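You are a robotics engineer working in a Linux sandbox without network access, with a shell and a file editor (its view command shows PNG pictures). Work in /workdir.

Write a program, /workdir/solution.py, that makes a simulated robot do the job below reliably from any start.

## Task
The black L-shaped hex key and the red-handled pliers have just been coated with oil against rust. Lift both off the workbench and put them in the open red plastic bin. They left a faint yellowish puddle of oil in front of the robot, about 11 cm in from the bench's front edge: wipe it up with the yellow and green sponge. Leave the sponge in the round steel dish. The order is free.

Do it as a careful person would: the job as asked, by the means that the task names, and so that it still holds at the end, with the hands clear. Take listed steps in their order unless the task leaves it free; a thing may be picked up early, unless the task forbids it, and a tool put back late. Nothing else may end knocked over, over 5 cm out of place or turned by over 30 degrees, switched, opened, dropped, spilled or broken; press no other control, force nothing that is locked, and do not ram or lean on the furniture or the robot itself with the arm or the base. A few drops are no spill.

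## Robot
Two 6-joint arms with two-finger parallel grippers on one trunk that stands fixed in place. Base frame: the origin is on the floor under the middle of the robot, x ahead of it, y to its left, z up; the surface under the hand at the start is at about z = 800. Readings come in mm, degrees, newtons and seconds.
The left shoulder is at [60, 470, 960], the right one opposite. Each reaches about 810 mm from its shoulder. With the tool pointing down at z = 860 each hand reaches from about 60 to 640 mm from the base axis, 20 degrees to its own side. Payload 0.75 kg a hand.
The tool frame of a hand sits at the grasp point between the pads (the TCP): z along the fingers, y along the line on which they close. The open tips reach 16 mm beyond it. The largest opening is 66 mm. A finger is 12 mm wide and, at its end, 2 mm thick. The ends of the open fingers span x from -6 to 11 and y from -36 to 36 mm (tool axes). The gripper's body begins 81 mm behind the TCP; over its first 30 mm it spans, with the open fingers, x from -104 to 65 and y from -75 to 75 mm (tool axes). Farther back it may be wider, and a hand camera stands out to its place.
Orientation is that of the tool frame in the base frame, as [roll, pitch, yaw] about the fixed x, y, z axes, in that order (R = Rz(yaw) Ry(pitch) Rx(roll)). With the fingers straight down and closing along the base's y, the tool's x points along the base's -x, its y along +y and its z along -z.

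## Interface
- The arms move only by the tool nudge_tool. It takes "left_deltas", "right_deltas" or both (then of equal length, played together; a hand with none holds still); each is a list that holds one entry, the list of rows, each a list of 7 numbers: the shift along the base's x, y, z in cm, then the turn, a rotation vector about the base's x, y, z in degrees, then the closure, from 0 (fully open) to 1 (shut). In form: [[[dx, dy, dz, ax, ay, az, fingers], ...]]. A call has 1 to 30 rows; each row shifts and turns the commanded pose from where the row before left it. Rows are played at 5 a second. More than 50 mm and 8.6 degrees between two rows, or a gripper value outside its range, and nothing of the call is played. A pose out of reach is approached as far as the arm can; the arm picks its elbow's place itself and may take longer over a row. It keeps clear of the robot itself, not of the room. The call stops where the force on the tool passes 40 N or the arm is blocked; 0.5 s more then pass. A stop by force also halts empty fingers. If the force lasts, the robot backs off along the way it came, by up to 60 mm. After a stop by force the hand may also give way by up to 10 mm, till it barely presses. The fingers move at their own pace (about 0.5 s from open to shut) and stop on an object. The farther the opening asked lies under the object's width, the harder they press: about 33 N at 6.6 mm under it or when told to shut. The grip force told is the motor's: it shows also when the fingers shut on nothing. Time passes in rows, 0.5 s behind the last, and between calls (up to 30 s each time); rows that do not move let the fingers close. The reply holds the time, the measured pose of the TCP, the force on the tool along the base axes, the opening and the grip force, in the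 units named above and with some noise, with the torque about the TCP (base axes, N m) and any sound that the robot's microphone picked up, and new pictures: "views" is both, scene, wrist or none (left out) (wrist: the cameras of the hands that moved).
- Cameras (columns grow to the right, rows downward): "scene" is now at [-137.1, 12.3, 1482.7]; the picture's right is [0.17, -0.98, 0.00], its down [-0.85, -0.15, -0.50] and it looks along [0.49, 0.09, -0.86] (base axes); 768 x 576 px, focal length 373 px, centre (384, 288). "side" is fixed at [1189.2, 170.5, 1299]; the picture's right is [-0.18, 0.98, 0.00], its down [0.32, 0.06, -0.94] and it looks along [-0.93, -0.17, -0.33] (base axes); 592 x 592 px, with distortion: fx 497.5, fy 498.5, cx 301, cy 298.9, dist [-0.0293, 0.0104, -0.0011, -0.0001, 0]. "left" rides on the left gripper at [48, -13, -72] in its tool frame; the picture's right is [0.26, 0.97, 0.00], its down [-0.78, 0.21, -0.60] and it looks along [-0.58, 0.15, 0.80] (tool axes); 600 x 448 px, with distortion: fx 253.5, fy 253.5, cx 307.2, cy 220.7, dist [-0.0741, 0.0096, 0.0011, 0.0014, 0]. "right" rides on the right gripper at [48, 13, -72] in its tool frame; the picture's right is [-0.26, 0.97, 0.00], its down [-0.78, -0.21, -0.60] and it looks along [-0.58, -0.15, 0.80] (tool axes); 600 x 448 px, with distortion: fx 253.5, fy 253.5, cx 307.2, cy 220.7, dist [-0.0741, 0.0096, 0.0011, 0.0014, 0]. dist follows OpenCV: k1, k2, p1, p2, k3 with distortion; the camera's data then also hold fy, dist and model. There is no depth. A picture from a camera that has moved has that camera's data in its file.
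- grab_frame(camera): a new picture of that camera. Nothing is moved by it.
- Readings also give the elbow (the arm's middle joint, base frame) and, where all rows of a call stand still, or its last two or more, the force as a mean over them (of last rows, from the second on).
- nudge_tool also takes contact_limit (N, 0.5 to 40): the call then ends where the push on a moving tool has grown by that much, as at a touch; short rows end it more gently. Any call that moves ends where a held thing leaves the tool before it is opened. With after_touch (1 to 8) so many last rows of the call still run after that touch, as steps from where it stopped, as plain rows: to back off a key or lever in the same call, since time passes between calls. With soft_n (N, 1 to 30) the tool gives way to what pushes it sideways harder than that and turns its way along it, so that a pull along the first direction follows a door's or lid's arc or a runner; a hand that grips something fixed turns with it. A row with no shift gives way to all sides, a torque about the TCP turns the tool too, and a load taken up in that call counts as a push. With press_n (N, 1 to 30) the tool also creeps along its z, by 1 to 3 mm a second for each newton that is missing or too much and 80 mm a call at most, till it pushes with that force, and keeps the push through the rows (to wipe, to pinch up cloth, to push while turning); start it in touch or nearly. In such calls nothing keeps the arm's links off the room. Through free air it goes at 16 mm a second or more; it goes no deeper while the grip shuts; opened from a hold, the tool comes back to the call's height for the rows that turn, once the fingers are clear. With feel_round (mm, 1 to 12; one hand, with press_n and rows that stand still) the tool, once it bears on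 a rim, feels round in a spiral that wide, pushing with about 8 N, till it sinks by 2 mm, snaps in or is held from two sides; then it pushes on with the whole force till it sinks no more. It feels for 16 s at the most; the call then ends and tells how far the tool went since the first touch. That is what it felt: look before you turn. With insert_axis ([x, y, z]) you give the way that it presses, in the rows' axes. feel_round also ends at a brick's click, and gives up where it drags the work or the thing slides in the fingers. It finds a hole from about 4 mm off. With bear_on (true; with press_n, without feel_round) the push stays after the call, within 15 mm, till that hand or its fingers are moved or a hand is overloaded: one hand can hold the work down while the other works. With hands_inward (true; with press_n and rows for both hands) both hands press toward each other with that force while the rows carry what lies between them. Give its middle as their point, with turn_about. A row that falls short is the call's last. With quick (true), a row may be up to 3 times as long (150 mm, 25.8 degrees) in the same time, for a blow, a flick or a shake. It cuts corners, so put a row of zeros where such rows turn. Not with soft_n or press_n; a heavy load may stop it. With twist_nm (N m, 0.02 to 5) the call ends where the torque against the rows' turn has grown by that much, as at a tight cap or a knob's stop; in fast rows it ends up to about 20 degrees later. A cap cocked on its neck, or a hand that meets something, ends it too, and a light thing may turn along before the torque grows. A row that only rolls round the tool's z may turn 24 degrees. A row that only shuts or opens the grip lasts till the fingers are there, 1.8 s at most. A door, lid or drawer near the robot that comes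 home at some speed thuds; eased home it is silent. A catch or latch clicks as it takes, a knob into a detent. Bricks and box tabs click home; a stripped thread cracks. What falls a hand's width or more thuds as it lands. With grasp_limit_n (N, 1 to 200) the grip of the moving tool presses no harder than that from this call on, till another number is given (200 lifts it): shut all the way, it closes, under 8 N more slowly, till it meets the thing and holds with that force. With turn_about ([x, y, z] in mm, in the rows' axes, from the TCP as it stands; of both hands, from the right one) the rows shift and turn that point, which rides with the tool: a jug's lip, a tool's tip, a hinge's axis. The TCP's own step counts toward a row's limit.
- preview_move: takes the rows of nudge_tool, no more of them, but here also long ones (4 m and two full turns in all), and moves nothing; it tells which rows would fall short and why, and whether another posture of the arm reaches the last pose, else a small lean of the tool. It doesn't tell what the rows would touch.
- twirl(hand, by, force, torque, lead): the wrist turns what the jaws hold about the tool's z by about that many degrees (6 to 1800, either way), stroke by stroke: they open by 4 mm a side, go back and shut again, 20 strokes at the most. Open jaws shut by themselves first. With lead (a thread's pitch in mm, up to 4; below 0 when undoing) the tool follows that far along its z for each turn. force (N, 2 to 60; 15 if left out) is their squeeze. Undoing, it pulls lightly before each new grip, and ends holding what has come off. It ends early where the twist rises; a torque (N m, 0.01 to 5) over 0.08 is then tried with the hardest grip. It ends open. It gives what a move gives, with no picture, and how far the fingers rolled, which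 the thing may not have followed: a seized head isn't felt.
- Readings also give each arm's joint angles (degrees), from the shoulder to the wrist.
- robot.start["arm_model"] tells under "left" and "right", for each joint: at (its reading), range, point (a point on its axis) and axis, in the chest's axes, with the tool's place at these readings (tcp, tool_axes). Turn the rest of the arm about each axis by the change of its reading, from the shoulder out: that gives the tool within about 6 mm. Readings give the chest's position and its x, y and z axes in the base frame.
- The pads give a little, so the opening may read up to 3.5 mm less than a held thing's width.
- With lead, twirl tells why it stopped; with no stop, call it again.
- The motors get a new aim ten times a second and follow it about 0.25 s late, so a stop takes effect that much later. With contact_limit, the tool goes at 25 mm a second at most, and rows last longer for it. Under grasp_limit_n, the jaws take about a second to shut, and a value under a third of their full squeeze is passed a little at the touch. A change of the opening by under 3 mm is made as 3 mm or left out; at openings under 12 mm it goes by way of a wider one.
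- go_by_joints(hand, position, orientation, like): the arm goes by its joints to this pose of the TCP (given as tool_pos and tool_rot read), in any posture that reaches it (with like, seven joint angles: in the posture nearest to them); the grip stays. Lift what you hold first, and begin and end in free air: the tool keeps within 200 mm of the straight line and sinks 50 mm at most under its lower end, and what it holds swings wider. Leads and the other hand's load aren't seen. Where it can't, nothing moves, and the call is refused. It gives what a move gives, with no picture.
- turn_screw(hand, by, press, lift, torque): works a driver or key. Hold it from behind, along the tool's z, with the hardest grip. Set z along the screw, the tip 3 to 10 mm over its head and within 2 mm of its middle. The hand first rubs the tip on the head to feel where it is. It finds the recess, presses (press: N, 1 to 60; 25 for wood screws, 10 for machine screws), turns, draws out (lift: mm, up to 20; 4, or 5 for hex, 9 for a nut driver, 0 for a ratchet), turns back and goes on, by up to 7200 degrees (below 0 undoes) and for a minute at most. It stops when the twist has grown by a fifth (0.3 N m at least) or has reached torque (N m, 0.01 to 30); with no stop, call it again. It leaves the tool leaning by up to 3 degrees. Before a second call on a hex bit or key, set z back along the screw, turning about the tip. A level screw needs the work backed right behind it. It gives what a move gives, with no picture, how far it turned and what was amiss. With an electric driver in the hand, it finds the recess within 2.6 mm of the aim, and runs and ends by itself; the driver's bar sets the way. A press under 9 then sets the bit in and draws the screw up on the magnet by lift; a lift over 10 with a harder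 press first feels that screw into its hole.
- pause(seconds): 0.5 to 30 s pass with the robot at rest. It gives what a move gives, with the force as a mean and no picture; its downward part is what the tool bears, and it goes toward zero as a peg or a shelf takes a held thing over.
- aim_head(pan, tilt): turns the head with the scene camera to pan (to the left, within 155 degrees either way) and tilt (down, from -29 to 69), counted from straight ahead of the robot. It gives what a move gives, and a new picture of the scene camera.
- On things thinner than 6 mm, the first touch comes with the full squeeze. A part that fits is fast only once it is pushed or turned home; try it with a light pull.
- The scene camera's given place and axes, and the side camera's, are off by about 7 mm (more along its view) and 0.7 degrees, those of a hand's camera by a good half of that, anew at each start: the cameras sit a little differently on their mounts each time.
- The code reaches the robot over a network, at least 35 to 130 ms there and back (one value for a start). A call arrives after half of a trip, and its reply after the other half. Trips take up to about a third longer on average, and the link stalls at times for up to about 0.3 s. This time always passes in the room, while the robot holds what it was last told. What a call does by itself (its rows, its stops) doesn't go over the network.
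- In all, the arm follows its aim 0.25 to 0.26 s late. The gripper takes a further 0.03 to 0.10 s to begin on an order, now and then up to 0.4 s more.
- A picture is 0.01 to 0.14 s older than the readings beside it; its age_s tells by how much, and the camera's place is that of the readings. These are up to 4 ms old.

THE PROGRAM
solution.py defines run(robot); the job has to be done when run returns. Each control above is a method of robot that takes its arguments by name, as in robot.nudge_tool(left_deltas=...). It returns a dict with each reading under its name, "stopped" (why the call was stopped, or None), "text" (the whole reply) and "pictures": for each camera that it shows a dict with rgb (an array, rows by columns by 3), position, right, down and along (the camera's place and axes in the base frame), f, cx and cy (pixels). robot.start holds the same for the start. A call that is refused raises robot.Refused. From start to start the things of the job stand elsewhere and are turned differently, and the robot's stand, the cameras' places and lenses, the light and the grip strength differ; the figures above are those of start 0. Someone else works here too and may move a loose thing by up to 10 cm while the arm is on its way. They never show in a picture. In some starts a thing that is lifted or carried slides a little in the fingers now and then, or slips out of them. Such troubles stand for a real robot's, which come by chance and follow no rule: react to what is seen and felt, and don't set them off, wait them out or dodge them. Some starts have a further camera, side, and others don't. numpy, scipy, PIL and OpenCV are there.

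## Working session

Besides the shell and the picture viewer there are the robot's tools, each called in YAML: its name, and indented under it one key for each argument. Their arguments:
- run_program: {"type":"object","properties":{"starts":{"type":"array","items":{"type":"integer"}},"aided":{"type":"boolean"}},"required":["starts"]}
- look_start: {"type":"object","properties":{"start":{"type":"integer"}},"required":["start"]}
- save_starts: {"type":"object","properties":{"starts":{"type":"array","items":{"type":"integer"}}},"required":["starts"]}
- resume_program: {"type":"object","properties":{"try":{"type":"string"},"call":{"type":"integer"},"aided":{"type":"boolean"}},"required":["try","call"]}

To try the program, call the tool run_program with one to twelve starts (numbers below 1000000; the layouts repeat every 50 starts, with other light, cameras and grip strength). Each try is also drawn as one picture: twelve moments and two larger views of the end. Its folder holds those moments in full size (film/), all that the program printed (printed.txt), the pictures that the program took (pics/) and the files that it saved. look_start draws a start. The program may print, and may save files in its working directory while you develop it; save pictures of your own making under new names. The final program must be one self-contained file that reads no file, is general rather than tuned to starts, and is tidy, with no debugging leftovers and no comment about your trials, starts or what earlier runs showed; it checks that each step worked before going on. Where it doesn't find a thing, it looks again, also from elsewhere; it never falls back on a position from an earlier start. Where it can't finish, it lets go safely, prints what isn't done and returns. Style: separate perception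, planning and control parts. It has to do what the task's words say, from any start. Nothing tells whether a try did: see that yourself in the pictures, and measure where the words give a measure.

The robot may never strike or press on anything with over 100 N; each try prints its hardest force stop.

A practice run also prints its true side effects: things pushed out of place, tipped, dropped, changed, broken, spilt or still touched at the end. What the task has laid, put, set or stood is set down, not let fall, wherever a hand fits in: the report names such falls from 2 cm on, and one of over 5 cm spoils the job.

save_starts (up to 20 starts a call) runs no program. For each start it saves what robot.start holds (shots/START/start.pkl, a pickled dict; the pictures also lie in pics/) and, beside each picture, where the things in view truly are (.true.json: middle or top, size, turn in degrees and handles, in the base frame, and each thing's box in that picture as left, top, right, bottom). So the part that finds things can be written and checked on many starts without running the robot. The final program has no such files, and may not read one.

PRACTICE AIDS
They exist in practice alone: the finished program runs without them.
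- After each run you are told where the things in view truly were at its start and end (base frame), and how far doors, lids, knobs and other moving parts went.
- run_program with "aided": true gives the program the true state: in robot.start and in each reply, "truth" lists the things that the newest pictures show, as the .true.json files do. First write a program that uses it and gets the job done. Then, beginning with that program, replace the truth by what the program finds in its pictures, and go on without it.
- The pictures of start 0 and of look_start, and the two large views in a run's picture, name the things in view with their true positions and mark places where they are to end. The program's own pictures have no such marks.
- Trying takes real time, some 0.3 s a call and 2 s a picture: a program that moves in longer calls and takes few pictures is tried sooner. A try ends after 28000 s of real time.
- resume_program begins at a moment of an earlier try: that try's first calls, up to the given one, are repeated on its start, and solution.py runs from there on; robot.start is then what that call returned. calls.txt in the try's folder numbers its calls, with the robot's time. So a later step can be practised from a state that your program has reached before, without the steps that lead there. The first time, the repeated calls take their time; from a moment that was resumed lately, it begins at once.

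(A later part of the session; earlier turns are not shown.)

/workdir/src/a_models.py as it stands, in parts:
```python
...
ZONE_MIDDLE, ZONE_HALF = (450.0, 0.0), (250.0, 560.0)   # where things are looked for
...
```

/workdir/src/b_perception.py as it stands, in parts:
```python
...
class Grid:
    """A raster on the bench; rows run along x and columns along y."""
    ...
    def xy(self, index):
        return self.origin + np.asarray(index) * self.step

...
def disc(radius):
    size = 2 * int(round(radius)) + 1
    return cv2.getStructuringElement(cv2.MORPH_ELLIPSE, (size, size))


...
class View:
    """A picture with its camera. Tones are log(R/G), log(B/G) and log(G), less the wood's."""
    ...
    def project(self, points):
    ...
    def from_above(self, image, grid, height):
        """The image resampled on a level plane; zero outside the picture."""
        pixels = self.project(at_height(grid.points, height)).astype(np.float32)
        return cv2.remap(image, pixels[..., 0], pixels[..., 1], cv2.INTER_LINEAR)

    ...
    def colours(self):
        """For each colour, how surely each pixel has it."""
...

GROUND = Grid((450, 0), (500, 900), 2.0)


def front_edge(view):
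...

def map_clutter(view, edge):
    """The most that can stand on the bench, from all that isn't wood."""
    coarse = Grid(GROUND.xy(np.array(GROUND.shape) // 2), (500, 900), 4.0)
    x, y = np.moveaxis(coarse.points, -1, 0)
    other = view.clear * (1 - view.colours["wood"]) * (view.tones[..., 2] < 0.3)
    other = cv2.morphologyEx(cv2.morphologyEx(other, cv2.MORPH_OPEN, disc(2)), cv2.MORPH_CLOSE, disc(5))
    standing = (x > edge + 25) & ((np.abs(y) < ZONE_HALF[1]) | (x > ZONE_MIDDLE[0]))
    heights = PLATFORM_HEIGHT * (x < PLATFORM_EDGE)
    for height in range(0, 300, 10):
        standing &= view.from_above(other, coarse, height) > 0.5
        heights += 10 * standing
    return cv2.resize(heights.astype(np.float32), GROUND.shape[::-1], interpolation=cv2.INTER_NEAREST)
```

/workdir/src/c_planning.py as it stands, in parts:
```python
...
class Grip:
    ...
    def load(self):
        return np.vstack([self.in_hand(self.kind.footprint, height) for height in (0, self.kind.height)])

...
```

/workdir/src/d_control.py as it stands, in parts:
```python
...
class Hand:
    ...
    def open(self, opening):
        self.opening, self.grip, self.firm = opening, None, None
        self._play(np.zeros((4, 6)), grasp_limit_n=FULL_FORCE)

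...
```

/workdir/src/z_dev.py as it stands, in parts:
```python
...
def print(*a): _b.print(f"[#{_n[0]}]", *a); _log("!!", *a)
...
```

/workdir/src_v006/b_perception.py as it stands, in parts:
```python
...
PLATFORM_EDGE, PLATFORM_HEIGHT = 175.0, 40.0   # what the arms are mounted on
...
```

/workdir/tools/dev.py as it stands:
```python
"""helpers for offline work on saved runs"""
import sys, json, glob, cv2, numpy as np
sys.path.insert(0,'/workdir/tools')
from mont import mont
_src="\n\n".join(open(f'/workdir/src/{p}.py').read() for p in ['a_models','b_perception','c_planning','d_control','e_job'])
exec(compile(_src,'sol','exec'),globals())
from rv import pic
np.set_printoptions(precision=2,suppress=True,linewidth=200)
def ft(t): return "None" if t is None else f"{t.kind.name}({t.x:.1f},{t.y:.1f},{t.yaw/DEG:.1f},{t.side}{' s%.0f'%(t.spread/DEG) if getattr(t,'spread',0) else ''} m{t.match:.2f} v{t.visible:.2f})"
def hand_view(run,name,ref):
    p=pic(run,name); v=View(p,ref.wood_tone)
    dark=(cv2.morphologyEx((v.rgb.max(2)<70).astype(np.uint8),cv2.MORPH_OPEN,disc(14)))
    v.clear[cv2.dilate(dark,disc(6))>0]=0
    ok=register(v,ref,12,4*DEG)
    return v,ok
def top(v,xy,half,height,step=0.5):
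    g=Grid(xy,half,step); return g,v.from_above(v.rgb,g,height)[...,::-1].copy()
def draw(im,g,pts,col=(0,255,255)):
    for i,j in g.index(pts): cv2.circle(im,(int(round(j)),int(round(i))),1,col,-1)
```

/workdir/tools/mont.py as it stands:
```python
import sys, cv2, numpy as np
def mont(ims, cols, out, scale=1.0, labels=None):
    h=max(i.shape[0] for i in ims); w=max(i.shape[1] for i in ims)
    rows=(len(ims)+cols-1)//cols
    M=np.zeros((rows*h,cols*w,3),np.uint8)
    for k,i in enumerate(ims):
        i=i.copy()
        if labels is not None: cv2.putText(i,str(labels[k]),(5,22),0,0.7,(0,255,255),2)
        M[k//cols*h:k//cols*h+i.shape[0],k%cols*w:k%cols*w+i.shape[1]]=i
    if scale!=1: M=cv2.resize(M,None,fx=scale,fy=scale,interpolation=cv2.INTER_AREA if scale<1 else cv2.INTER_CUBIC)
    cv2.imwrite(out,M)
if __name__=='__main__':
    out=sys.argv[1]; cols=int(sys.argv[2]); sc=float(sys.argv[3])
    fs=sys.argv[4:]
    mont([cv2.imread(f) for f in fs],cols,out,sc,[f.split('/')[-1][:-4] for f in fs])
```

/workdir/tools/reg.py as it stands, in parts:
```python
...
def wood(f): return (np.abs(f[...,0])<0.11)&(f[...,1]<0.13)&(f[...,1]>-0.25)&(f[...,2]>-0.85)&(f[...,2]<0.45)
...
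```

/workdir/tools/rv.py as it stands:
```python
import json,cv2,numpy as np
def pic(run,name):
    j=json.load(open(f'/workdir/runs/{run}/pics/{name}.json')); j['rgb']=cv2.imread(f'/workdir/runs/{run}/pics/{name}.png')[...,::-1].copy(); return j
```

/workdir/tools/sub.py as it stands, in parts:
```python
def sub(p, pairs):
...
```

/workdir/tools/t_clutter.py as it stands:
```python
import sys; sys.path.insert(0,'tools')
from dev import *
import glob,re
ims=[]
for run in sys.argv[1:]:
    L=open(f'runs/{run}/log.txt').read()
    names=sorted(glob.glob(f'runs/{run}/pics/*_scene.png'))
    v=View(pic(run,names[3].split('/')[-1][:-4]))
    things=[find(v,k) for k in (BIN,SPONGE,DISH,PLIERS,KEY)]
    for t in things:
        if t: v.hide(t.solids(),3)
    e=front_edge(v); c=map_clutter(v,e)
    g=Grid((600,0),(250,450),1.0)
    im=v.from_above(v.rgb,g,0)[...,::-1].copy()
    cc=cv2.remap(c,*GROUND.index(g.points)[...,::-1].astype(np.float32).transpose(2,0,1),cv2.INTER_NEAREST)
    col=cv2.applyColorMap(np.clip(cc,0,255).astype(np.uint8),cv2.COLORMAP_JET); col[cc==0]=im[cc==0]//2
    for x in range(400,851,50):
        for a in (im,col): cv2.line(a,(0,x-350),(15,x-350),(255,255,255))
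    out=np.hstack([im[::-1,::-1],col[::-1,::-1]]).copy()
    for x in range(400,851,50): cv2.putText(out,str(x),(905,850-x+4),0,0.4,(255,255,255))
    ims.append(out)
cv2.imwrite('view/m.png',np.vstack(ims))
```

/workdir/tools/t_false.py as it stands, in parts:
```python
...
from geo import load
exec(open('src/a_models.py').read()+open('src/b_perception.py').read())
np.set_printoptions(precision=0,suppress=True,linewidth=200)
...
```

View /workdir/view/m.png

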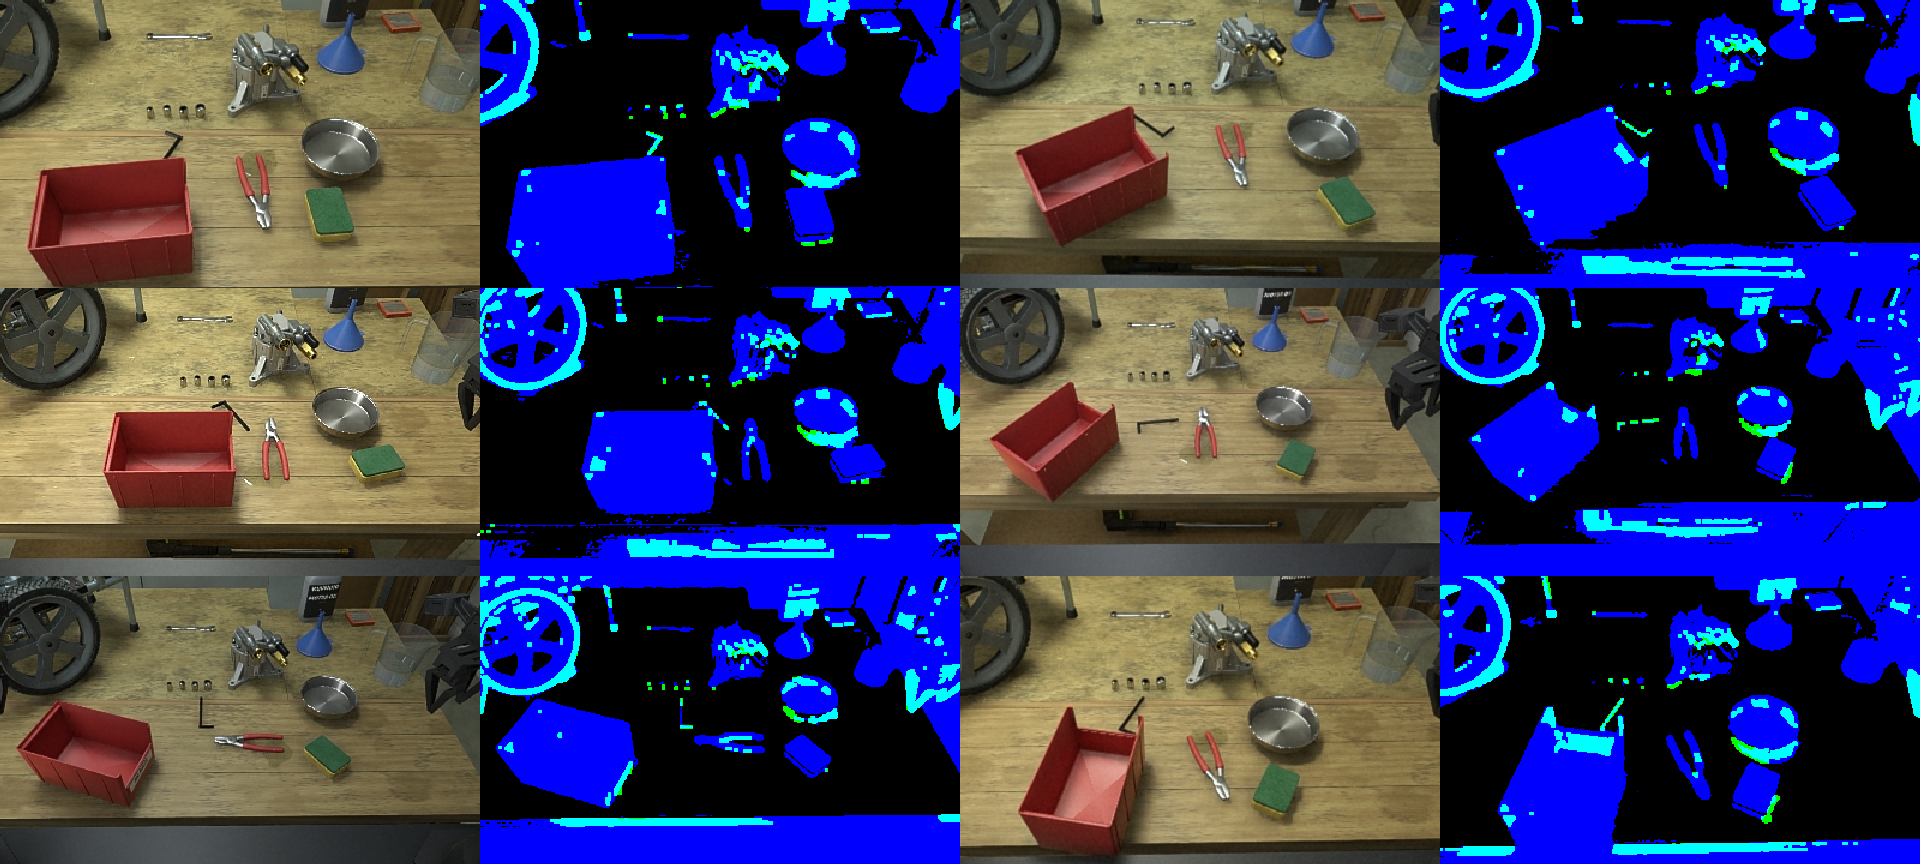

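```bash
cd /workdir && cp -r src src_v018 && cat tools/sub.py && cat tools/t_plan.py && python3 - <<'E'
import sys; sys.path.insert(0,'tools')
from sub import sub
sub('src/b_perception.py',[(('def map_clutter','interpolation=cv2.INTER_NEAREST)'),'''def map_clutter(view, edge):
    """The most that can stand on the bench, from all that isn't wood. What is tall may overhang."""
    coarse = Grid(GROUND.xy(np.array(GROUND.shape) // 2), (500, 900), 4.0)
    x, y = np.moveaxis(coarse.points, -1, 0)
    light = view.tones[..., 2]
    large = cv2.morphologyEx(view.clear * (1 - view.colours["wood"]) * (light < 0.3), cv2.MORPH_OPEN, disc(2))
    small = (cv2.morphologyEx(light, cv2.MORPH_BLACKHAT, disc(8)) > 0.4) * cv2.erode(view.clear, disc(7))
    small = cv2.dilate(cv2.morphologyEx(small, cv2.MORPH_OPEN, np.ones((3, 3), np.uint8)), disc(3))
    other = cv2.morphologyEx(np.maximum(large, small), cv2.MORPH_CLOSE, disc(8))
    standing = (x > edge + 25) & ((np.abs(y) < ZONE_HALF[1]) | (x > ZONE_MIDDLE[0]))
    heights = np.zeros(coarse.shape, np.float32)
    for height in range(0, 300, 10):
        standing &= view.from_above(other, coarse, height) > 0.5
        heights += 10 * standing
    heights = np.maximum(heights, cv2.dilate(heights * (heights > 100), disc(OVERHANG / coarse.step)))
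    heights = np.maximum(heights, PLATFORM_HEIGHT * (x < PLATFORM_EDGE)).astype(np.float32)
    return cv2.resize(heights, GROUND.shape[::-1], interpolation=cv2.INTER_NEAREST)'''),
('GROUND = Grid((450, 0), (500, 900), 2.0)\n','GROUND = Grid((450, 0), (500, 900), 2.0)\nOVERHANG = 36.0\n')])
E
tail -5 src/b_perception.py; python3 tools/t_clutter.py 018_start12 018_start24 018_start25
```

```text
def sub(p, pairs):
    s=open(p).read()
    for a,b in pairs:
        if isinstance(a,tuple):
            i=s.index(a[0]); j=s.index(a[1],i) if a[1] else len(s); s=s[:i]+b+s[j:]
        else:
            assert a in s, (p,a); s=s.replace(a,b)
    open(p,'w').write(s)
import sys,time
sys.path.insert(0,'tools')
from geo import load
exec("\n".join(open(f'src/{p}.py').read() for p in ['a_models','b_perception','c_planning']))
np.set_printoptions(precision=0,suppress=True,linewidth=200)
def fg(p):
    if not p: return 'NONE'
    g=p.grip; return f"{p.arm.name[0]} {g.hold.point} t{g.turn/DEG:.0f} l{g.lean/DEG:.0f} r{g.roll/DEG:.0f} o{g.opening} c{p.cost:.1f}"
def things_of(T):
    c=T['sponge']['corners']; e=np.diff(np.array(c)[:3,:2],axis=0); e=e[np.argmax(np.linalg.norm(e,axis=1))]
    out={}
    for k,n,loc,yaw,side in ((BIN,'parts bin',(0,0),T['parts bin']['yaw']-90,1),(KEY,'hex key',(53,16.5),T['hex key']['yaw']+90,-1),(PLIERS,'pliers',(-17,-7),T['pliers']['yaw'],1),(SPONGE,'sponge',(0,0),np.degrees(np.arctan2(e[1],e[0])),1),(DISH,'steel parts dish',(0,0),0,1)):
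        t=Thing(k,0,0,yaw*DEG,side); out[k]=Thing(k,*(T[n]['centre'][:2]-t.world(loc)),yaw*DEG,side)
    return out
if __name__=='__main__':
  for s in map(int,sys.argv[1:]):
    d,T=load(s); th=things_of(T)
    v=View(d['pictures']['scene']); v.hide(th[BIN].solids(),8); ground=[front_edge(v),np.zeros(GROUND.shape,np.float32)]
    oil=th[PLIERS].world(np.array([-97,22])+Grid((0,0),40,5).points.reshape(-1,2)); oil=oil[np.linalg.norm(oil-oil.mean(0),axis=1)<42]
    out=f'{s:2d}'
    for kind in (KEY,PLIERS):
        t0=time.time(); thing=th.pop(kind); terrain=Terrain(*ground,th.values())
        picks=[p for arm in (LEFT,RIGHT) for p in plan_picks(arm,thing,terrain,9)]
        res=[(p,plan_delivery(p.arm,p.grip,th[BIN],terrain,thing.xy)) for p in picks]
        if not res: out+=' | NO PICK'; continue
        p,q=min(res,key=lambda r:r[0].cost+r[1].cost)
        out+=f" | {fg(p)} -> {q.cost:.1f} "+(f"{'bin' if th[BIN].distance(q.pose[:2])<0 else 'relay'} {q.pose[:3]} {q.pose[3:]/DEG}" if q else '')+f" {time.time()-t0:.0f}s"
    t0=time.time(); thing=th.pop(SPONGE); terrain=Terrain(*ground,th.values())
    res=[(p,plan_wipe(p.arm,p.grip,oil,terrain),plan_dish(p.arm,p.grip,th[DISH],terrain)) for arm in (LEFT,RIGHT) for p in plan_picks(arm,thing,terrain,10)]
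    p,w,q=min(res,key=lambda r:sum(x.cost for x in r))
    print(out,f"| {fg(p)} wipe {w.cost:.1f} dish {q.cost:.1f} {time.time()-t0:.0f}s",flush=True)
        standing &= view.from_above(other, coarse, height) > 0.5
        heights += 10 * standing
    heights = np.maximum(heights, cv2.dilate(heights * (heights > 100), disc(OVERHANG / coarse.step)))
    heights = np.maximum(heights, PLATFORM_HEIGHT * (x < PLATFORM_EDGE)).astype(np.float32)
    return cv2.resize(heights, GROUND.shape[::-1], interpolation=cv2.INTER_NEAREST)interpolation=cv2.INTER_NEAREST)Traceback (most recent call last):
  File "/workdir/tools/t_clutter.py", line 2, in <module>
    from dev import *
  File "/workdir/tools/dev.py", line 6, in <module>
    exec(compile(_src,'sol','exec'),globals())
         ~~~~~~~^^^^^^^^^^^^^^^^^^^
  File "sol", line 817
    return cv2.resize(heights, GROUND.shape[::-1], interpolation=cv2.INTER_NEAREST)interpolation=cv2.INTER_NEAREST)
                                                                                                                  ^
SyntaxError: unmatched ')'
```

```bash
cd /workdir && sed -i 's/INTER_NEAREST)interpolation=cv2.INTER_NEAREST)/INTER_NEAREST)/' src/b_perception.py && python3 tools/t_clutter.py 018_start12 018_start24 018_start25
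```

```text
(no output)
```

View /workdir/view/m.png

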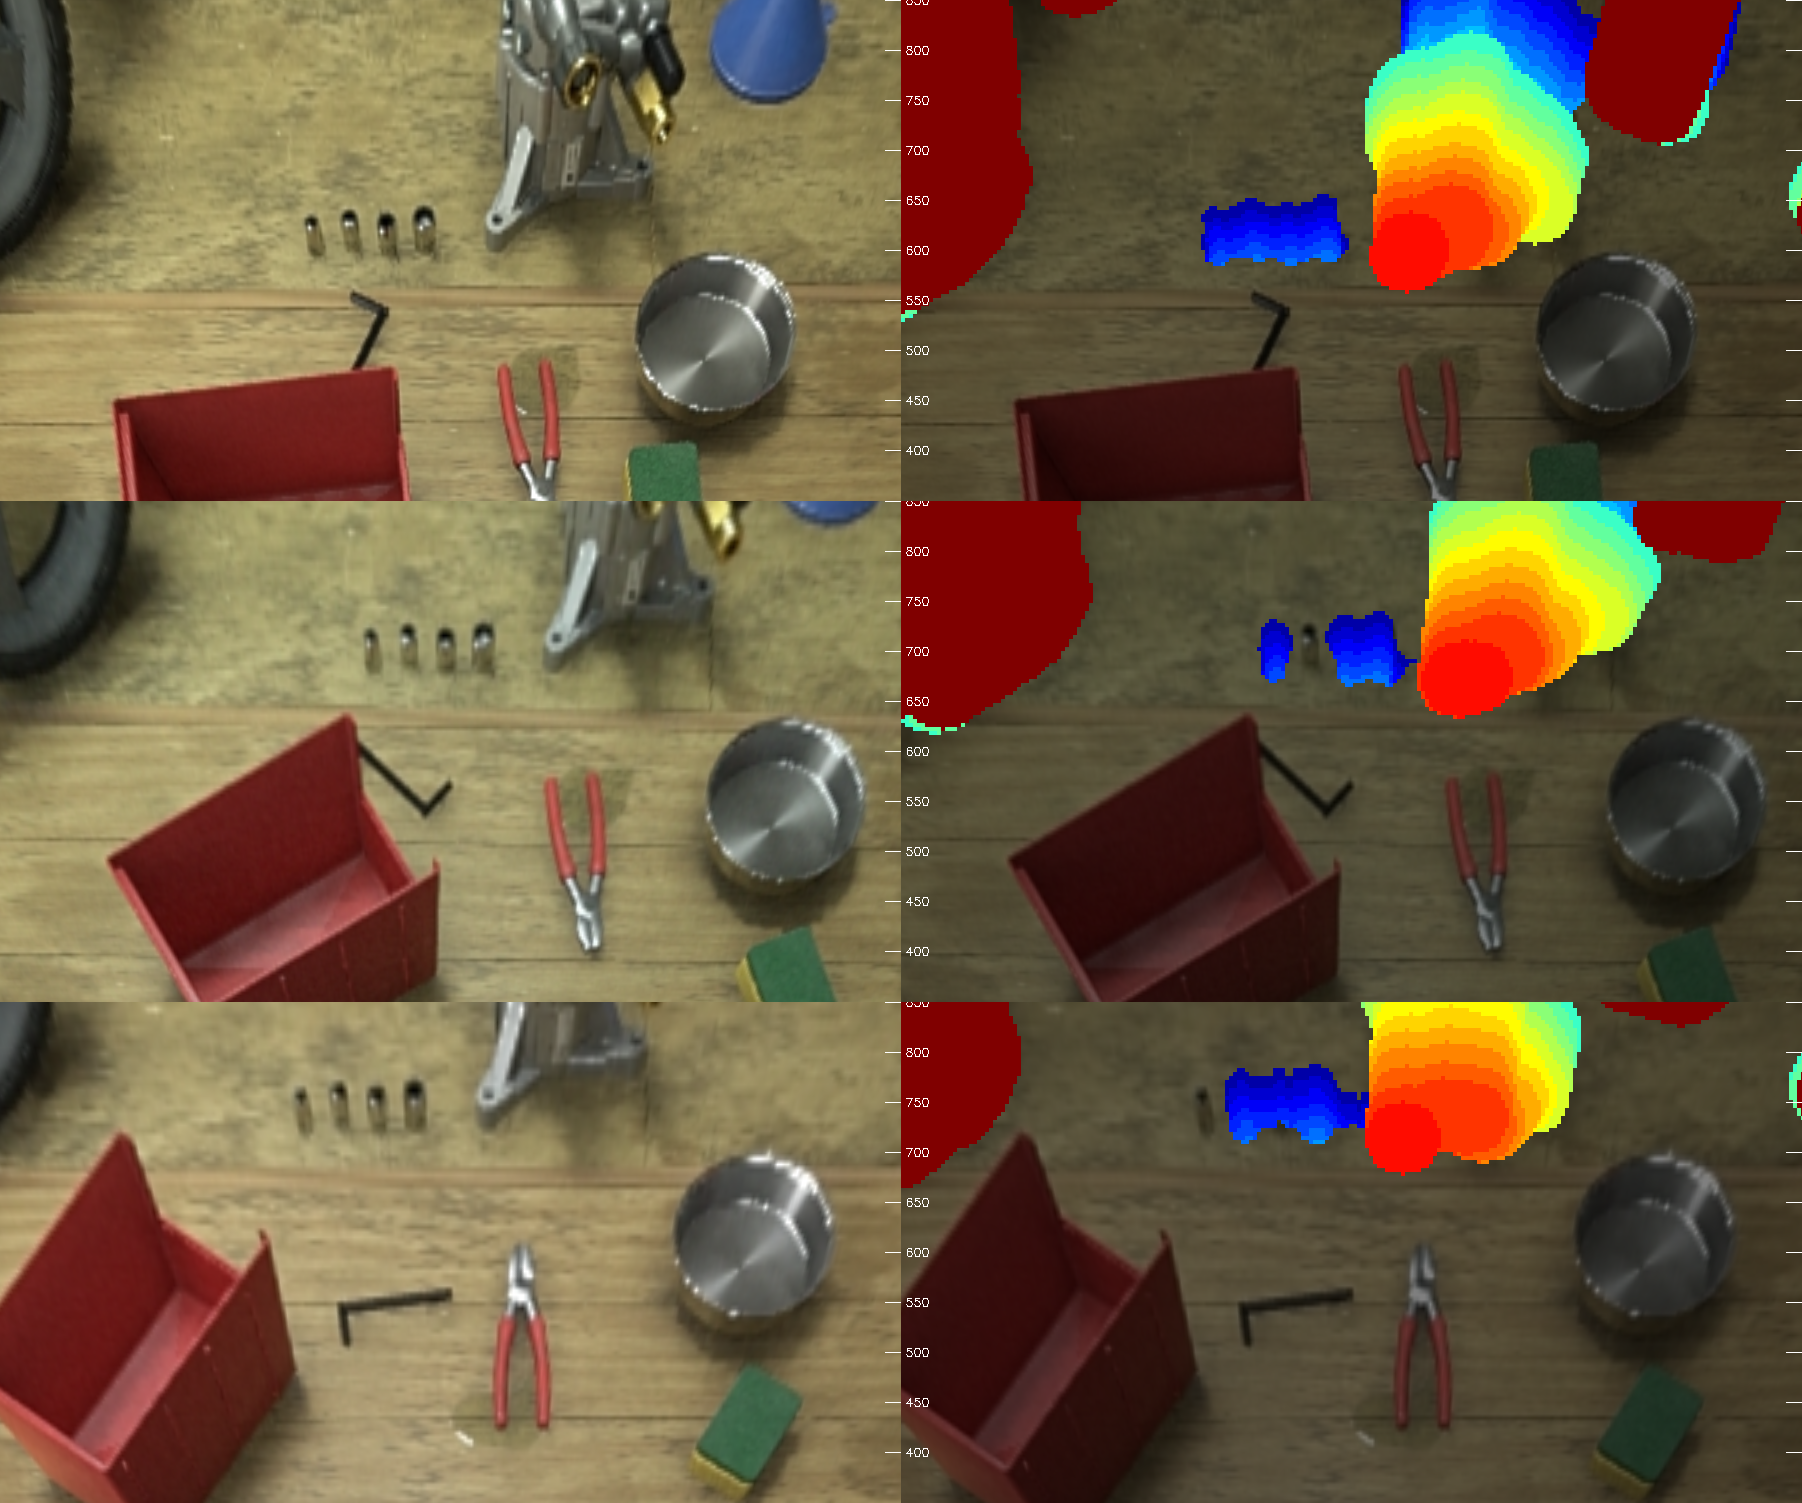

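```bash
cd /workdir && python3 - <<'E'
import sys; sys.path.insert(0,'tools')
from dev import *
import pickle
d=pickle.load(open('shots/12/start.pkl','rb'))
ims=[]
for c in d['pictures']:
    v=View(d['pictures'][c]); p=v.project(np.array([611,-107,937.]))
    print(c,p,v.position)
    x,y=p.astype(int); im=cv2.copyMakeBorder(v.rgb[...,::-1],200,200,200,200,0)
    if -100<x<800 and -100<y<650:
        im=cv2.resize(im[y+120:y+280,x+120:x+280],None,fx=4,fy=4,interpolation=cv2.INTER_CUBIC); cv2.circle(im,(320,320),4,(0,0,255),-1); cv2.putText(im,c,(5,25),0,.8,(0,255,255),2); ims.append(im)
cv2.imwrite('view/m.png',np.hstack(ims))
E
```

```text
scene [433.93 232.06] [-120.9    1.3 1501.7]
right [396.89 294.4 ] [ 262.6 -157.4 1184.5]
left [143.55 283.28] [ 230.1   69.2 1203.9]
side [349.87 426.01] [1039.1 -378.6 1367.2]
```

View /workdir/view/m.png

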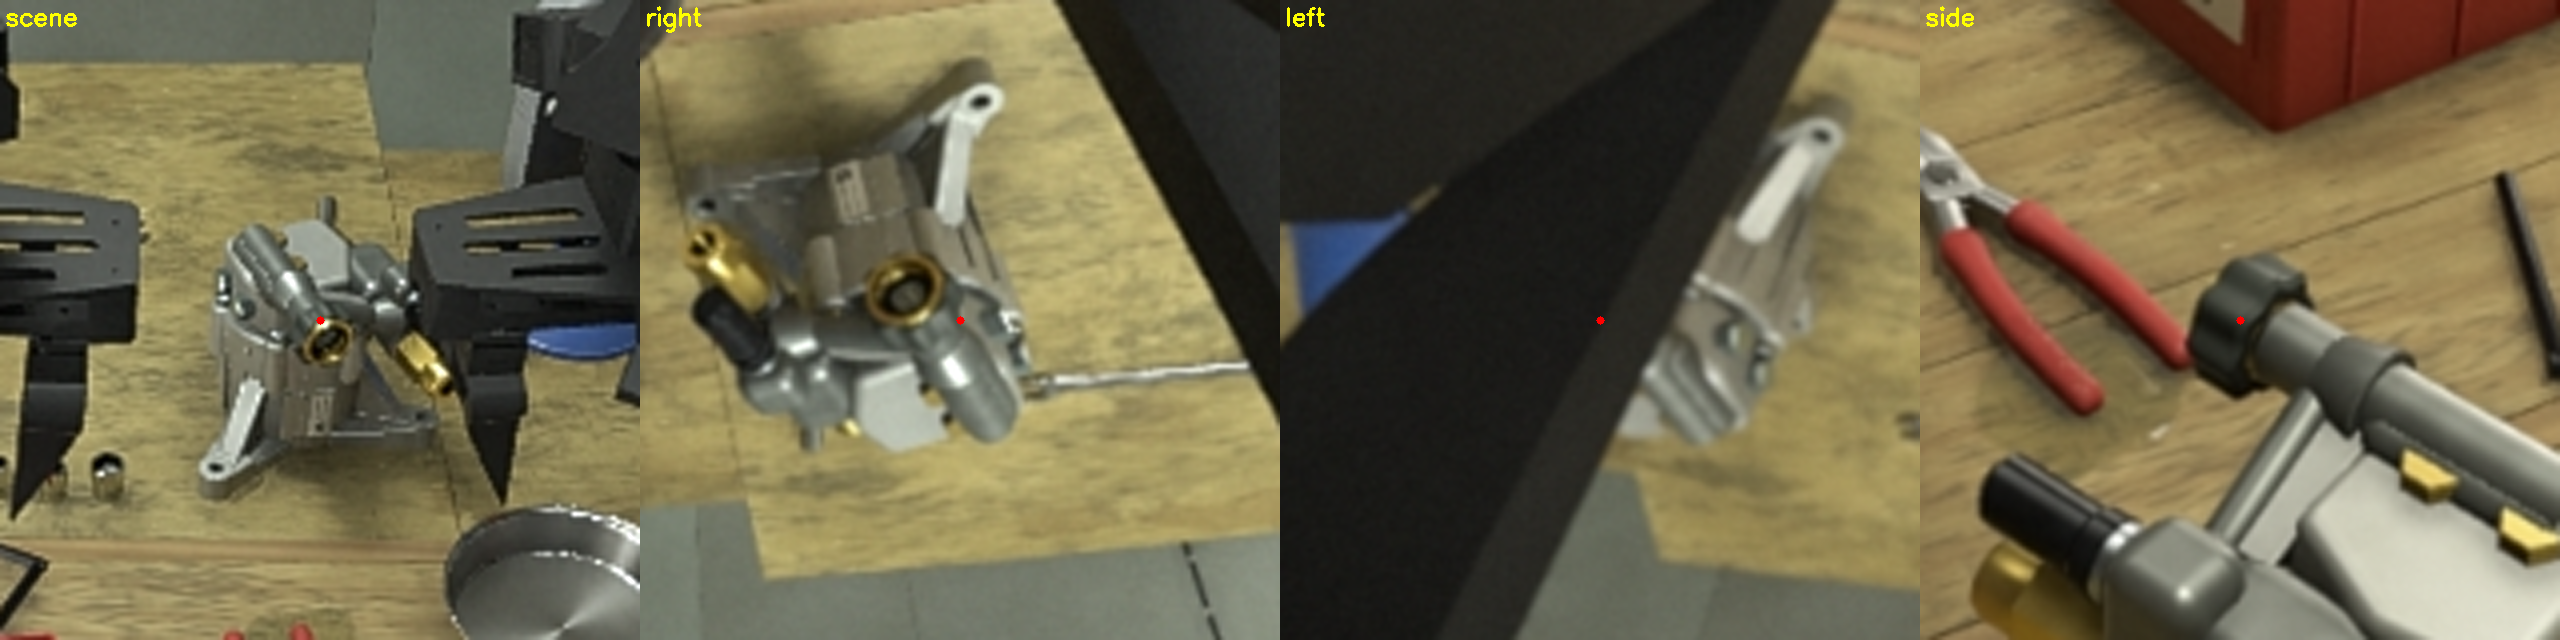

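```bash
cd /workdir && python3 - <<'E'
import sys; sys.path.insert(0,'tools')
from dev import *
import pickle
d=pickle.load(open('shots/12/start.pkl','rb'))
S,R=View(d['pictures']['scene']),View(d['pictures']['right'])
for n,a,b in (('ring',(435.4,237.3),(383,287)),('outlet',(463.9,248.3),(333.1,275.6)),('foot',(407,269),(402.5,239.5))):
    r=least_squares(lambda p:np.r_[S.project(p)-a,R.project(p)-b],[600,-100,900.]); print(n,r.x,r.fun)
E
```

```text
ring [ 661.44 -119.86  880.58] [-0.02  0.17  0.01  0.12]
outlet [ 733.37 -219.67  775.12] [0.26 2.53 0.57 1.98]
foot [660.62 -51.48 766.58] [0.1  0.44 0.14 0.31]
```

```bash
cd /workdir && python3 - <<'E'
import sys; sys.path.insert(0,'tools')
from dev import *
import pickle
d=pickle.load(open('shots/12/start.pkl','rb'))
S,R=View(d['pictures']['scene']),View(d['pictures']['side'])
for n,a,b in (('ring',(435.4,237.3),(345,421)),('outlet body',(460,244),(288,488.5)),('knob',(456,225),(288,466))):
    r=least_squares(lambda p:np.r_[S.project(p)-a,R.project(p)-b],[600,-100,900.]); print(n,r.x,r.fun)
E
```

```text
ring [ 597.73 -106.38  933.62] [-1.44 -0.66 -0.73  0.2 ]
outlet body [ 621.78 -186.5   888.52] [ 3.56  1.18  1.62 -0.25]
knob [ 632.7  -187.87  932.09] [10.22  3.49  4.54 -0.74]
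```

```bash
cd /workdir && sed -i 's/OVERHANG = 36.0/OVERHANG = 44.0/' src/b_perception.py && for r in 018_start10 018_start25 018_start2; do echo == $r; grep -A1 -E "press_n|^WIPE|oil left|puddle" runs/$r/log.txt | grep -v "^--" | cut -c1-190 | head -34; done
```

```text
== 018_start10
  puddle [463.  -74.3] area 5268 strength 0.098
TAKE right sponge at (0, 0) turn 180 lean -16 roll 0 open 66 cost 3.8 [ 320.5 -193.9  809. ] [333.3  -7.2 -14.3]
WIPE right cost 2.5 [491.9 -46.4 809. ] [345.   -4.1 -15.5] [[[492.0, -46.0], [478.0, -98.0]], [[471.0, -33.0], [451.0, -107.0]], [[446.0, -34.0], [426.0, -108.0]]]
    #223 t291 right 2 rows [ 0.  0. 12.]  -> w 48.6 g 4.6 F [-0.3, 1.5, -9.5]  
    #239 t309 right 9 rows [-0.3  0.2 -0. ] {'press_n': 3, 'insert_axis': [0, 0, -1]} -> w 49.0 g 5.8 F [-16.4, -22.3, 8.0]  
      goal [491.9 -46.4 807. ] [-15.   -4.1 -15.5] err [ 5.5 -6.3 -3.8] [-0.7 -0.2 -0.4]
    #240 t313 right 15 rows [-26.2  19.8   0. ] {'press_n': 3, 'insert_axis': [0, 0, -1]} -> w 41.9 g 6.3 F [-15.0, -23.9, 7.3]  
      goal [471.1 -32.9 803.2] [-15.   -4.1 -15.5] err [ 0.7 -0.7 -2.3] [-0.3 -0.4  0.1]
    #241 t316 right 14 rows [-25.5  -0.7  -0. ] {'press_n': 3, 'insert_axis': [0, 0, -1]} -> w 40.0 g 8.2 F [-11.7, -20.8, 6.8]  
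    #242 t318 right 6 rows [0. 0. 0.]  -> w 40.0 g 7.1 F [-11.9, -20.4, 7.0]  
WIPE right cost 2.5 [491.9 -46.4 809. ] [345.   -4.1 -15.5] [[[492.0, -46.0], [478.0, -98.0]], [[471.0, -33.0], [451.0, -107.0]], [[446.0, -34.0], [426.0, -108.0]]]
    #301 t382 right 2 rows [ 0.  0. 12.]  -> w 48.3 g 5.0 F [0.1, 0.1, -8.4]  
    #315 t398 right 9 rows [-0.7 -0.2  0. ] {'press_n': 3, 'insert_axis': [0, 0, -1]} -> w 48.6 g 4.8 F [-16.7, -23.2, 8.9]  
      goal [491.9 -46.4 807.8] [-15.   -4.1 -15.5] err [ 5.7 -6.8 -8.4] [-0.4 -0.4 -0.3]
    #316 t402 right 15 rows [-26.4  20.2   0. ] {'press_n': 3, 'insert_axis': [0, 0, -1]} -> w 45.1 g 6.0 F [-10.7, -15.9, 8.7]  
      goal [471.1 -32.9 799.4] [-15.   -4.1 -15.5] err [ 0.4  0.4 -2.4] [-0.5 -0.2 -0.2]
    #317 t406 right 14 rows [-25.2  -1.7   0. ] {'press_n': 3, 'insert_axis': [0, 0, -1]} -> w 42.9 g 6.7 F [-14.3, -23.4, 8.0]  
      goal [446.3 -34.2 797. ] [-15.   -4.1 -15.5] err [-1.1  0.1 -0.3] [0.3 0.1 0.2]
    #318 t409 right 13 rows [ 1.  -0.1 -0. ] {'press_n': 3, 'insert_axis': [0, 0, -1]} -> w 40.0 g 7.0 F [-13.7, -21.7, 5.5]  
      goal [446.3 -34.2 796.7] [-15.   -4.1 -15.5] err [-0.7 -0.8  0. ] [ 0.   0.  -0.2]
    #319 t413 right 14 rows [25.6  2.1  0. ] {'press_n': 3, 'insert_axis': [0, 0, -1]} -> w 39.0 g 6.3 F [-16.8, -25.3, 6.7]  
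      goal [471.1 -32.9 796.7] [-15.   -4.1 -15.5] err [0.5 1.1 0.2] [-0.2 -0.4  0.3]
    #320 t416 right 10 rows [ 20.3 -14.8  -0. ] {'press_n': 3, 'insert_axis': [0, 0, -1]} -> w 39.0 g 8.5 F [-17.6, -23.3, 8.5]  
      goal [491.9 -46.4 796.9] [-15.   -4.1 -15.5] err [-0.4 -1.2 -0.1] [ 0.2  0.3 -0.3]
    #321 t418 right 9 rows [0.5 1.2 0. ] {'press_n': 3, 'insert_axis': [0, 0, -1]} -> w 39.0 g 6.1 F [-18.2, -24.7, 7.8]  
      goal [491.9 -46.4 796.8] [-15.   -4.1 -15.5] err [-0.2  0.1 -0. ] [0.1 0.2 0.2]
    #322 t421 right 14 rows [-20.7  13.5  -0. ] {'press_n': 3, 'insert_axis': [0, 0, -1]} -> w 39.0 g 5.8 F [-16.0, -23.1, 5.6]  
      goal [471.1 -32.9 796.8] [-15.   -4.1 -15.5] err [ 1.1 -1.2  0.2] [-0.4 -0.4  0.1]
    #323 t425 right 14 rows [-26.   -0.2   0. ] {'press_n': 3, 'insert_axis': [0, 0, -1]} -> w 38.4 g 6.7 F [-13.8, -23.0, 6.7]  
    #324 t427 right 6 rows [0. 0. 0.]  -> w 38.7 g 6.7 F [-12.3, -20.8, 6.3]  
  oil left 0 mm2; film max 0.011 mean -0.000 of 0.098
!! Done.
== 018_start25
  puddle [434.9 -54.4] area 6848 strength 0.093
TAKE right sponge at (0, 0) turn 180 lean -8 roll 0 open 66 cost 1.3 [ 405.5 -287.   809. ] [330.   -4.   -6.9]
WIPE right cost 0.6 [425.5  11.1 809. ] [390.    4.   -6.9] [[[426.0, 11.0], [502.0, -122.0]], [[389.0, 17.0], [478.0, -136.0]], [[364.0, 2.0], [453.0, -151.0]]]
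    #228 t319 right 2 rows [ 0.  0. 12.]  -> w 51.1 g 4.3 F [-1.1, -1.3, -10.1]  
    #241 t338 right 23 rows [-0.9 -0.8  0. ] {'press_n': 3, 'insert_axis': [0, 0, -1]} -> w 41.6 g 4.3 F [-12.2, -26.1, 9.2]  
      goal [425.5  11.1 807. ] [30.   4.  -6.9] err [ 16.2 -11.8  -4.4] [-0.5 -0.2 -1.2]
    #242 t344 right 28 rows [-52.3  17.4  -0. ] {'press_n': 3, 'insert_axis': [0, 0, -1]} -> w 35.7 g 7.6 F [-8.4, -25.0, 8.1]  
    #243 t346 right 6 rows [0. 0. 0.]  -> w 35.7 g 7.7 F [-8.1, -19.1, 6.9]  
WIPE right cost 0.1 [402.6  22.  809. ] [405.   11.3 -11.3] [[[403.0, 22.0], [526.0, -101.0]], [[381.0, 0.0], [504.0, -123.0]], [[359.0, -22.0], [482.0, -145.0]]]
    #306 t423 right 2 rows [ 0.  0. 12.]  -> w 50.0 g 4.4 F [-1.0, -1.5, -8.3]  
    #319 t442 right 25 rows [-0.3 -0.3  0. ] {'press_n': 3, 'insert_axis': [0, 0, -1]} -> w 50.4 g 4.7 F [-8.3, -19.6, 6.4]  
      goal [402.6  22.  808.2] [ 45.   11.3 -11.3] err [ 8.7 -7.  -4.6] [-0.6  0.  -0.8]
    #320 t447 right 27 rows [-30.3 -14.8   0. ] {'press_n': 3, 'insert_axis': [0, 0, -1]} -> w 37.4 g 5.0 F [-4.5, -20.5, 7.1]  
    #321 t449 right 6 rows [0. 0. 0.]  -> w 37.8 g 7.0 F [-4.5, -18.0, 7.8]  
WIPE right cost 0.1 [402.6  22.  809. ] [405.   11.3 -11.3] [[[403.0, 22.0], [526.0, -101.0]], [[381.0, 0.0], [504.0, -123.0]], [[359.0, -22.0], [482.0, -145.0]]]
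    #376 t514 right 2 rows [ 0.  0. 12.]  -> w 50.4 g 4.8 F [-1.9, -2.5, -10.0]  
    #390 t534 right 25 rows [ 0.7  0.4 -0. ] {'press_n': 3, 'insert_axis': [0, 0, -1]} -> w 41.3 g 6.2 F [-8.9, -20.5, 6.2]  
    #391 t536 right 6 rows [0. 0. 0.]  -> w 41.3 g 6.9 F [-6.4, -17.0, 7.0]  
WIPE right cost 0.1 [402.6  22.  809. ] [405.   11.3 -11.3] [[[403.0, 22.0], [526.0, -101.0]], [[381.0, 0.0], [504.0, -123.0]], [[359.0, -22.0], [482.0, -145.0]]]
    #450 t602 right 2 rows [ 0.  0. 12.]  -> w 47.2 g 5.5 F [-1.3, -1.3, -9.0]  
    #465 t622 right 25 rows [ 0.2 -0.8  0. ] {'press_n': 3, 'insert_axis': [0, 0, -1]} -> w 47.2 g 5.1 F [-8.5, -19.5, 6.6]  
      goal [402.6  22.  808.3] [ 45.   11.3 -11.3] err [ 9.2 -9.5 -2.4] [-0.5 -0.7 -0.4]
    #466 t628 right 27 rows [-30.9 -12.5  -0. ] {'press_n': 3, 'insert_axis': [0, 0, -1]} -> w 38.8 g 7.5 F [-6.9, -18.5, 6.6]  
    #467 t630 right 6 rows [0. 0. 0.]  -> w 38.8 g 7.7 F [-5.7, -16.7, 7.0]  
== 018_start2
  puddle [ 406.6 -139.5] area 8168 strength 0.082
TAKE right sponge at (0, 0) turn 0 lean 0 roll 0 open 66 cost 0.2 [ 378.4 -258.   809. ] [35.9  0.   0. ]
WIPE right cost 1.4 [ 329.  -189.4  820. ] [330.   -4.   -6.9] [[[329.0, -189.0], [411.0, -48.0]], [[353.0, -203.0], [434.0, -62.0]], [[376.0, -217.0], [458.0, -75.0]], [[400.0, -230.0], [48
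    #332 t486 right 2 rows [ 0.  0. 12.]  -> w 25.5 g 4.0 F [-1.9, -0.8, -9.4]  
    #343 t502 right 23 rows [-0.2 -0.2 -0. ] {'press_n': 3, 'insert_axis': [0, 0, -1]} -> w 24.8 g 6.4 F [9.6, 15.5, 9.4]  
      goal [ 329.  -189.4  817.6] [-30.   -4.   -6.9] err [  2.4   8.2 -12.5] [ 0.4  1.3 -0.5]
    #344 t507 right 25 rows [ 21.3 -21.5  -0. ] {'press_n': 3, 'insert_axis': [0, 0, -1]} -> w 24.8 g 5.6 F [10.7, 15.6, 8.3]  
      goal [ 352.6 -203.   805.1] [-30.   -4.   -6.9] err [ 0.4  0.4 -0.4] [-0.  -0.1 -0.1]
    #345 t513 right 24 rows [ 23.2 -14.1  -0. ] {'press_n': 3, 'insert_axis': [0, 0, -1]} -> w 24.8 g 6.4 F [11.2, 16.0, 9.6]  
      goal [ 376.2 -216.6  804.7] [-30.   -4.   -6.9] err [ 0.   0.8 -0.4] [ 0.1 -0.1 -0.1]
    #346 t518 right 24 rows [ 23.5 -14.5  -0. ] {'press_n': 3, 'insert_axis': [0, 0, -1]} -> w 24.8 g 5.3 F [12.0, 14.5, 7.2]  
      goal [ 399.7 -230.3  804.3] [-30.   -4.   -6.9] err [-0.9 -0.6 -0.8] [-0.3 -0.1  0.2]
    #347 t524 right 23 rows [0.8 0.6 0. ] {'press_n': 3, 'insert_axis': [0, 0, -1]} -> w 24.8 g 6.8 F [12.4, 15.2, 9.0]  
      goal [ 399.7 -230.3  803.5] [-30.   -4.   -6.9] err [ 1.   0.9 -0.5] [ 0.1  0.2 -0.3]
    #348 t529 right 24 rows [-24.5  12.7  -0. ] {'press_n': 3, 'insert_axis': [0, 0, -1]} -> w 24.8 g 6.6 F [11.8, 14.7, 8.6]  
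      goal [ 376.2 -216.6  803. ] [-30.   -4.   -6.9] err [-0.6 -0.3 -1. ] [0.2 0.  0.1]
    #349 t534 right 24 rows [-23.   13.9   0. ] {'press_n': 3, 'insert_axis': [0, 0, -1]} -> w 24.8 g 6.1 F [11.3, 15.6, 8.7]  
      goal [ 352.6 -203.   802. ] [-30.   -4.   -6.9] err [ 0.4 -0.8 -0.9] [-0.  -0.1 -0.1]
    #350 t540 right 24 rows [-24.   14.3  -0. ] {'press_n': 3, 'insert_axis': [0, 0, -1]} -> w 23.7 g 6.9 F [9.6, 16.7, 8.6]  
      goal [ 329.  -189.4  801.1] [-30.   -4.   -6.9] err [-0.2  0.4 -1.6] [-0.1  0.   0.1]
    #351 t541 right 23 rows [ 0.2 -0.4  0. ] {'press_n': 3, 'insert_axis': [0, 0, -1]} -> w 21.4 g 8.6 F [8.2, 13.2, 2.6] STOP stopped in row 6 (right hand): the force on the tool passed its
    #352 t543 right 6 rows [0. 0. 0.]  -> w 21.6 g 8.8 F [6.0, 7.9, 1.0]  
    #353 t549 right 24 rows [-14.7 -19.1   0. ] {'press_n': 3, 'insert_axis': [0, 0, -1]} -> w 21.9 g 6.0 F [10.4, 18.7, 8.8]  
      goal [ 329.  -189.4  801. ] [-30.   -4.   -6.9] err [ 3.9  9.1 -1.2] [ 0.   1.7 -1.1]
    #354 t550 right 25 rows [ 20.  -22.3  -0. ] {'press_n': 3, 'insert_axis': [0, 0, -1]} -> w 20.9 g 8.6 F [7.7, 11.4, 4.1] STOP stopped in row 6 (right hand): the force on the tool passed 
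    #355 t552 right 6 rows [0. 0. 0.]  -> w 21.4 g 8.8 F [0.1, 2.2, 2.6]  
    #356 t558 right 23 rows [ 1.1 -8.5  0. ] {'press_n': 3, 'insert_axis': [0, 0, -1]} -> w 21.4 g 6.8 F [11.1, 16.3, 8.2]  
      goal [ 352.6 -203.   800.3] [-30.   -4.   -6.9] err [ 4.   9.9 -0.4] [ 0.1  1.7 -1.2]
    #357 t560 right 25 rows [ 19.9 -23.   -0. ] {'press_n': 3, 'insert_axis': [0, 0, -1]} -> w 21.2 g 8.1 F [11.3, 12.0, 3.3] STOP stopped in row 7 (right hand): the force on the tool passed
    #358 t561 right 6 rows [0. 0. 0.]  -> w 21.4 g 8.6 F [10.2, 12.0, 1.5]  
    #359 t567 right 24 rows [ -5.5 -15.3   0. ] {'press_n': 3, 'insert_axis': [0, 0, -1]} -> w 21.4 g 5.8 F [11.1, 17.3, 7.8]  
      goal [ 376.2 -216.6  800.8] [-30.   -4.   -6.9] err [ 3.1  9.  -0.9] [-0.2  1.2 -0.9]
    #360 t572 right 25 rows [ 20.7 -22.3  -0. ] {'press_n': 3, 'insert_axis': [0, 0, -1]} -> w 21.6 g 6.6 F [13.3, 15.2, 6.9]  
      goal [ 399.7 -230.3  799.9] [-30.   -4.   -6.9] err [-0.3 -0.  -0.1] [-0.1 -0.   0.1]
```

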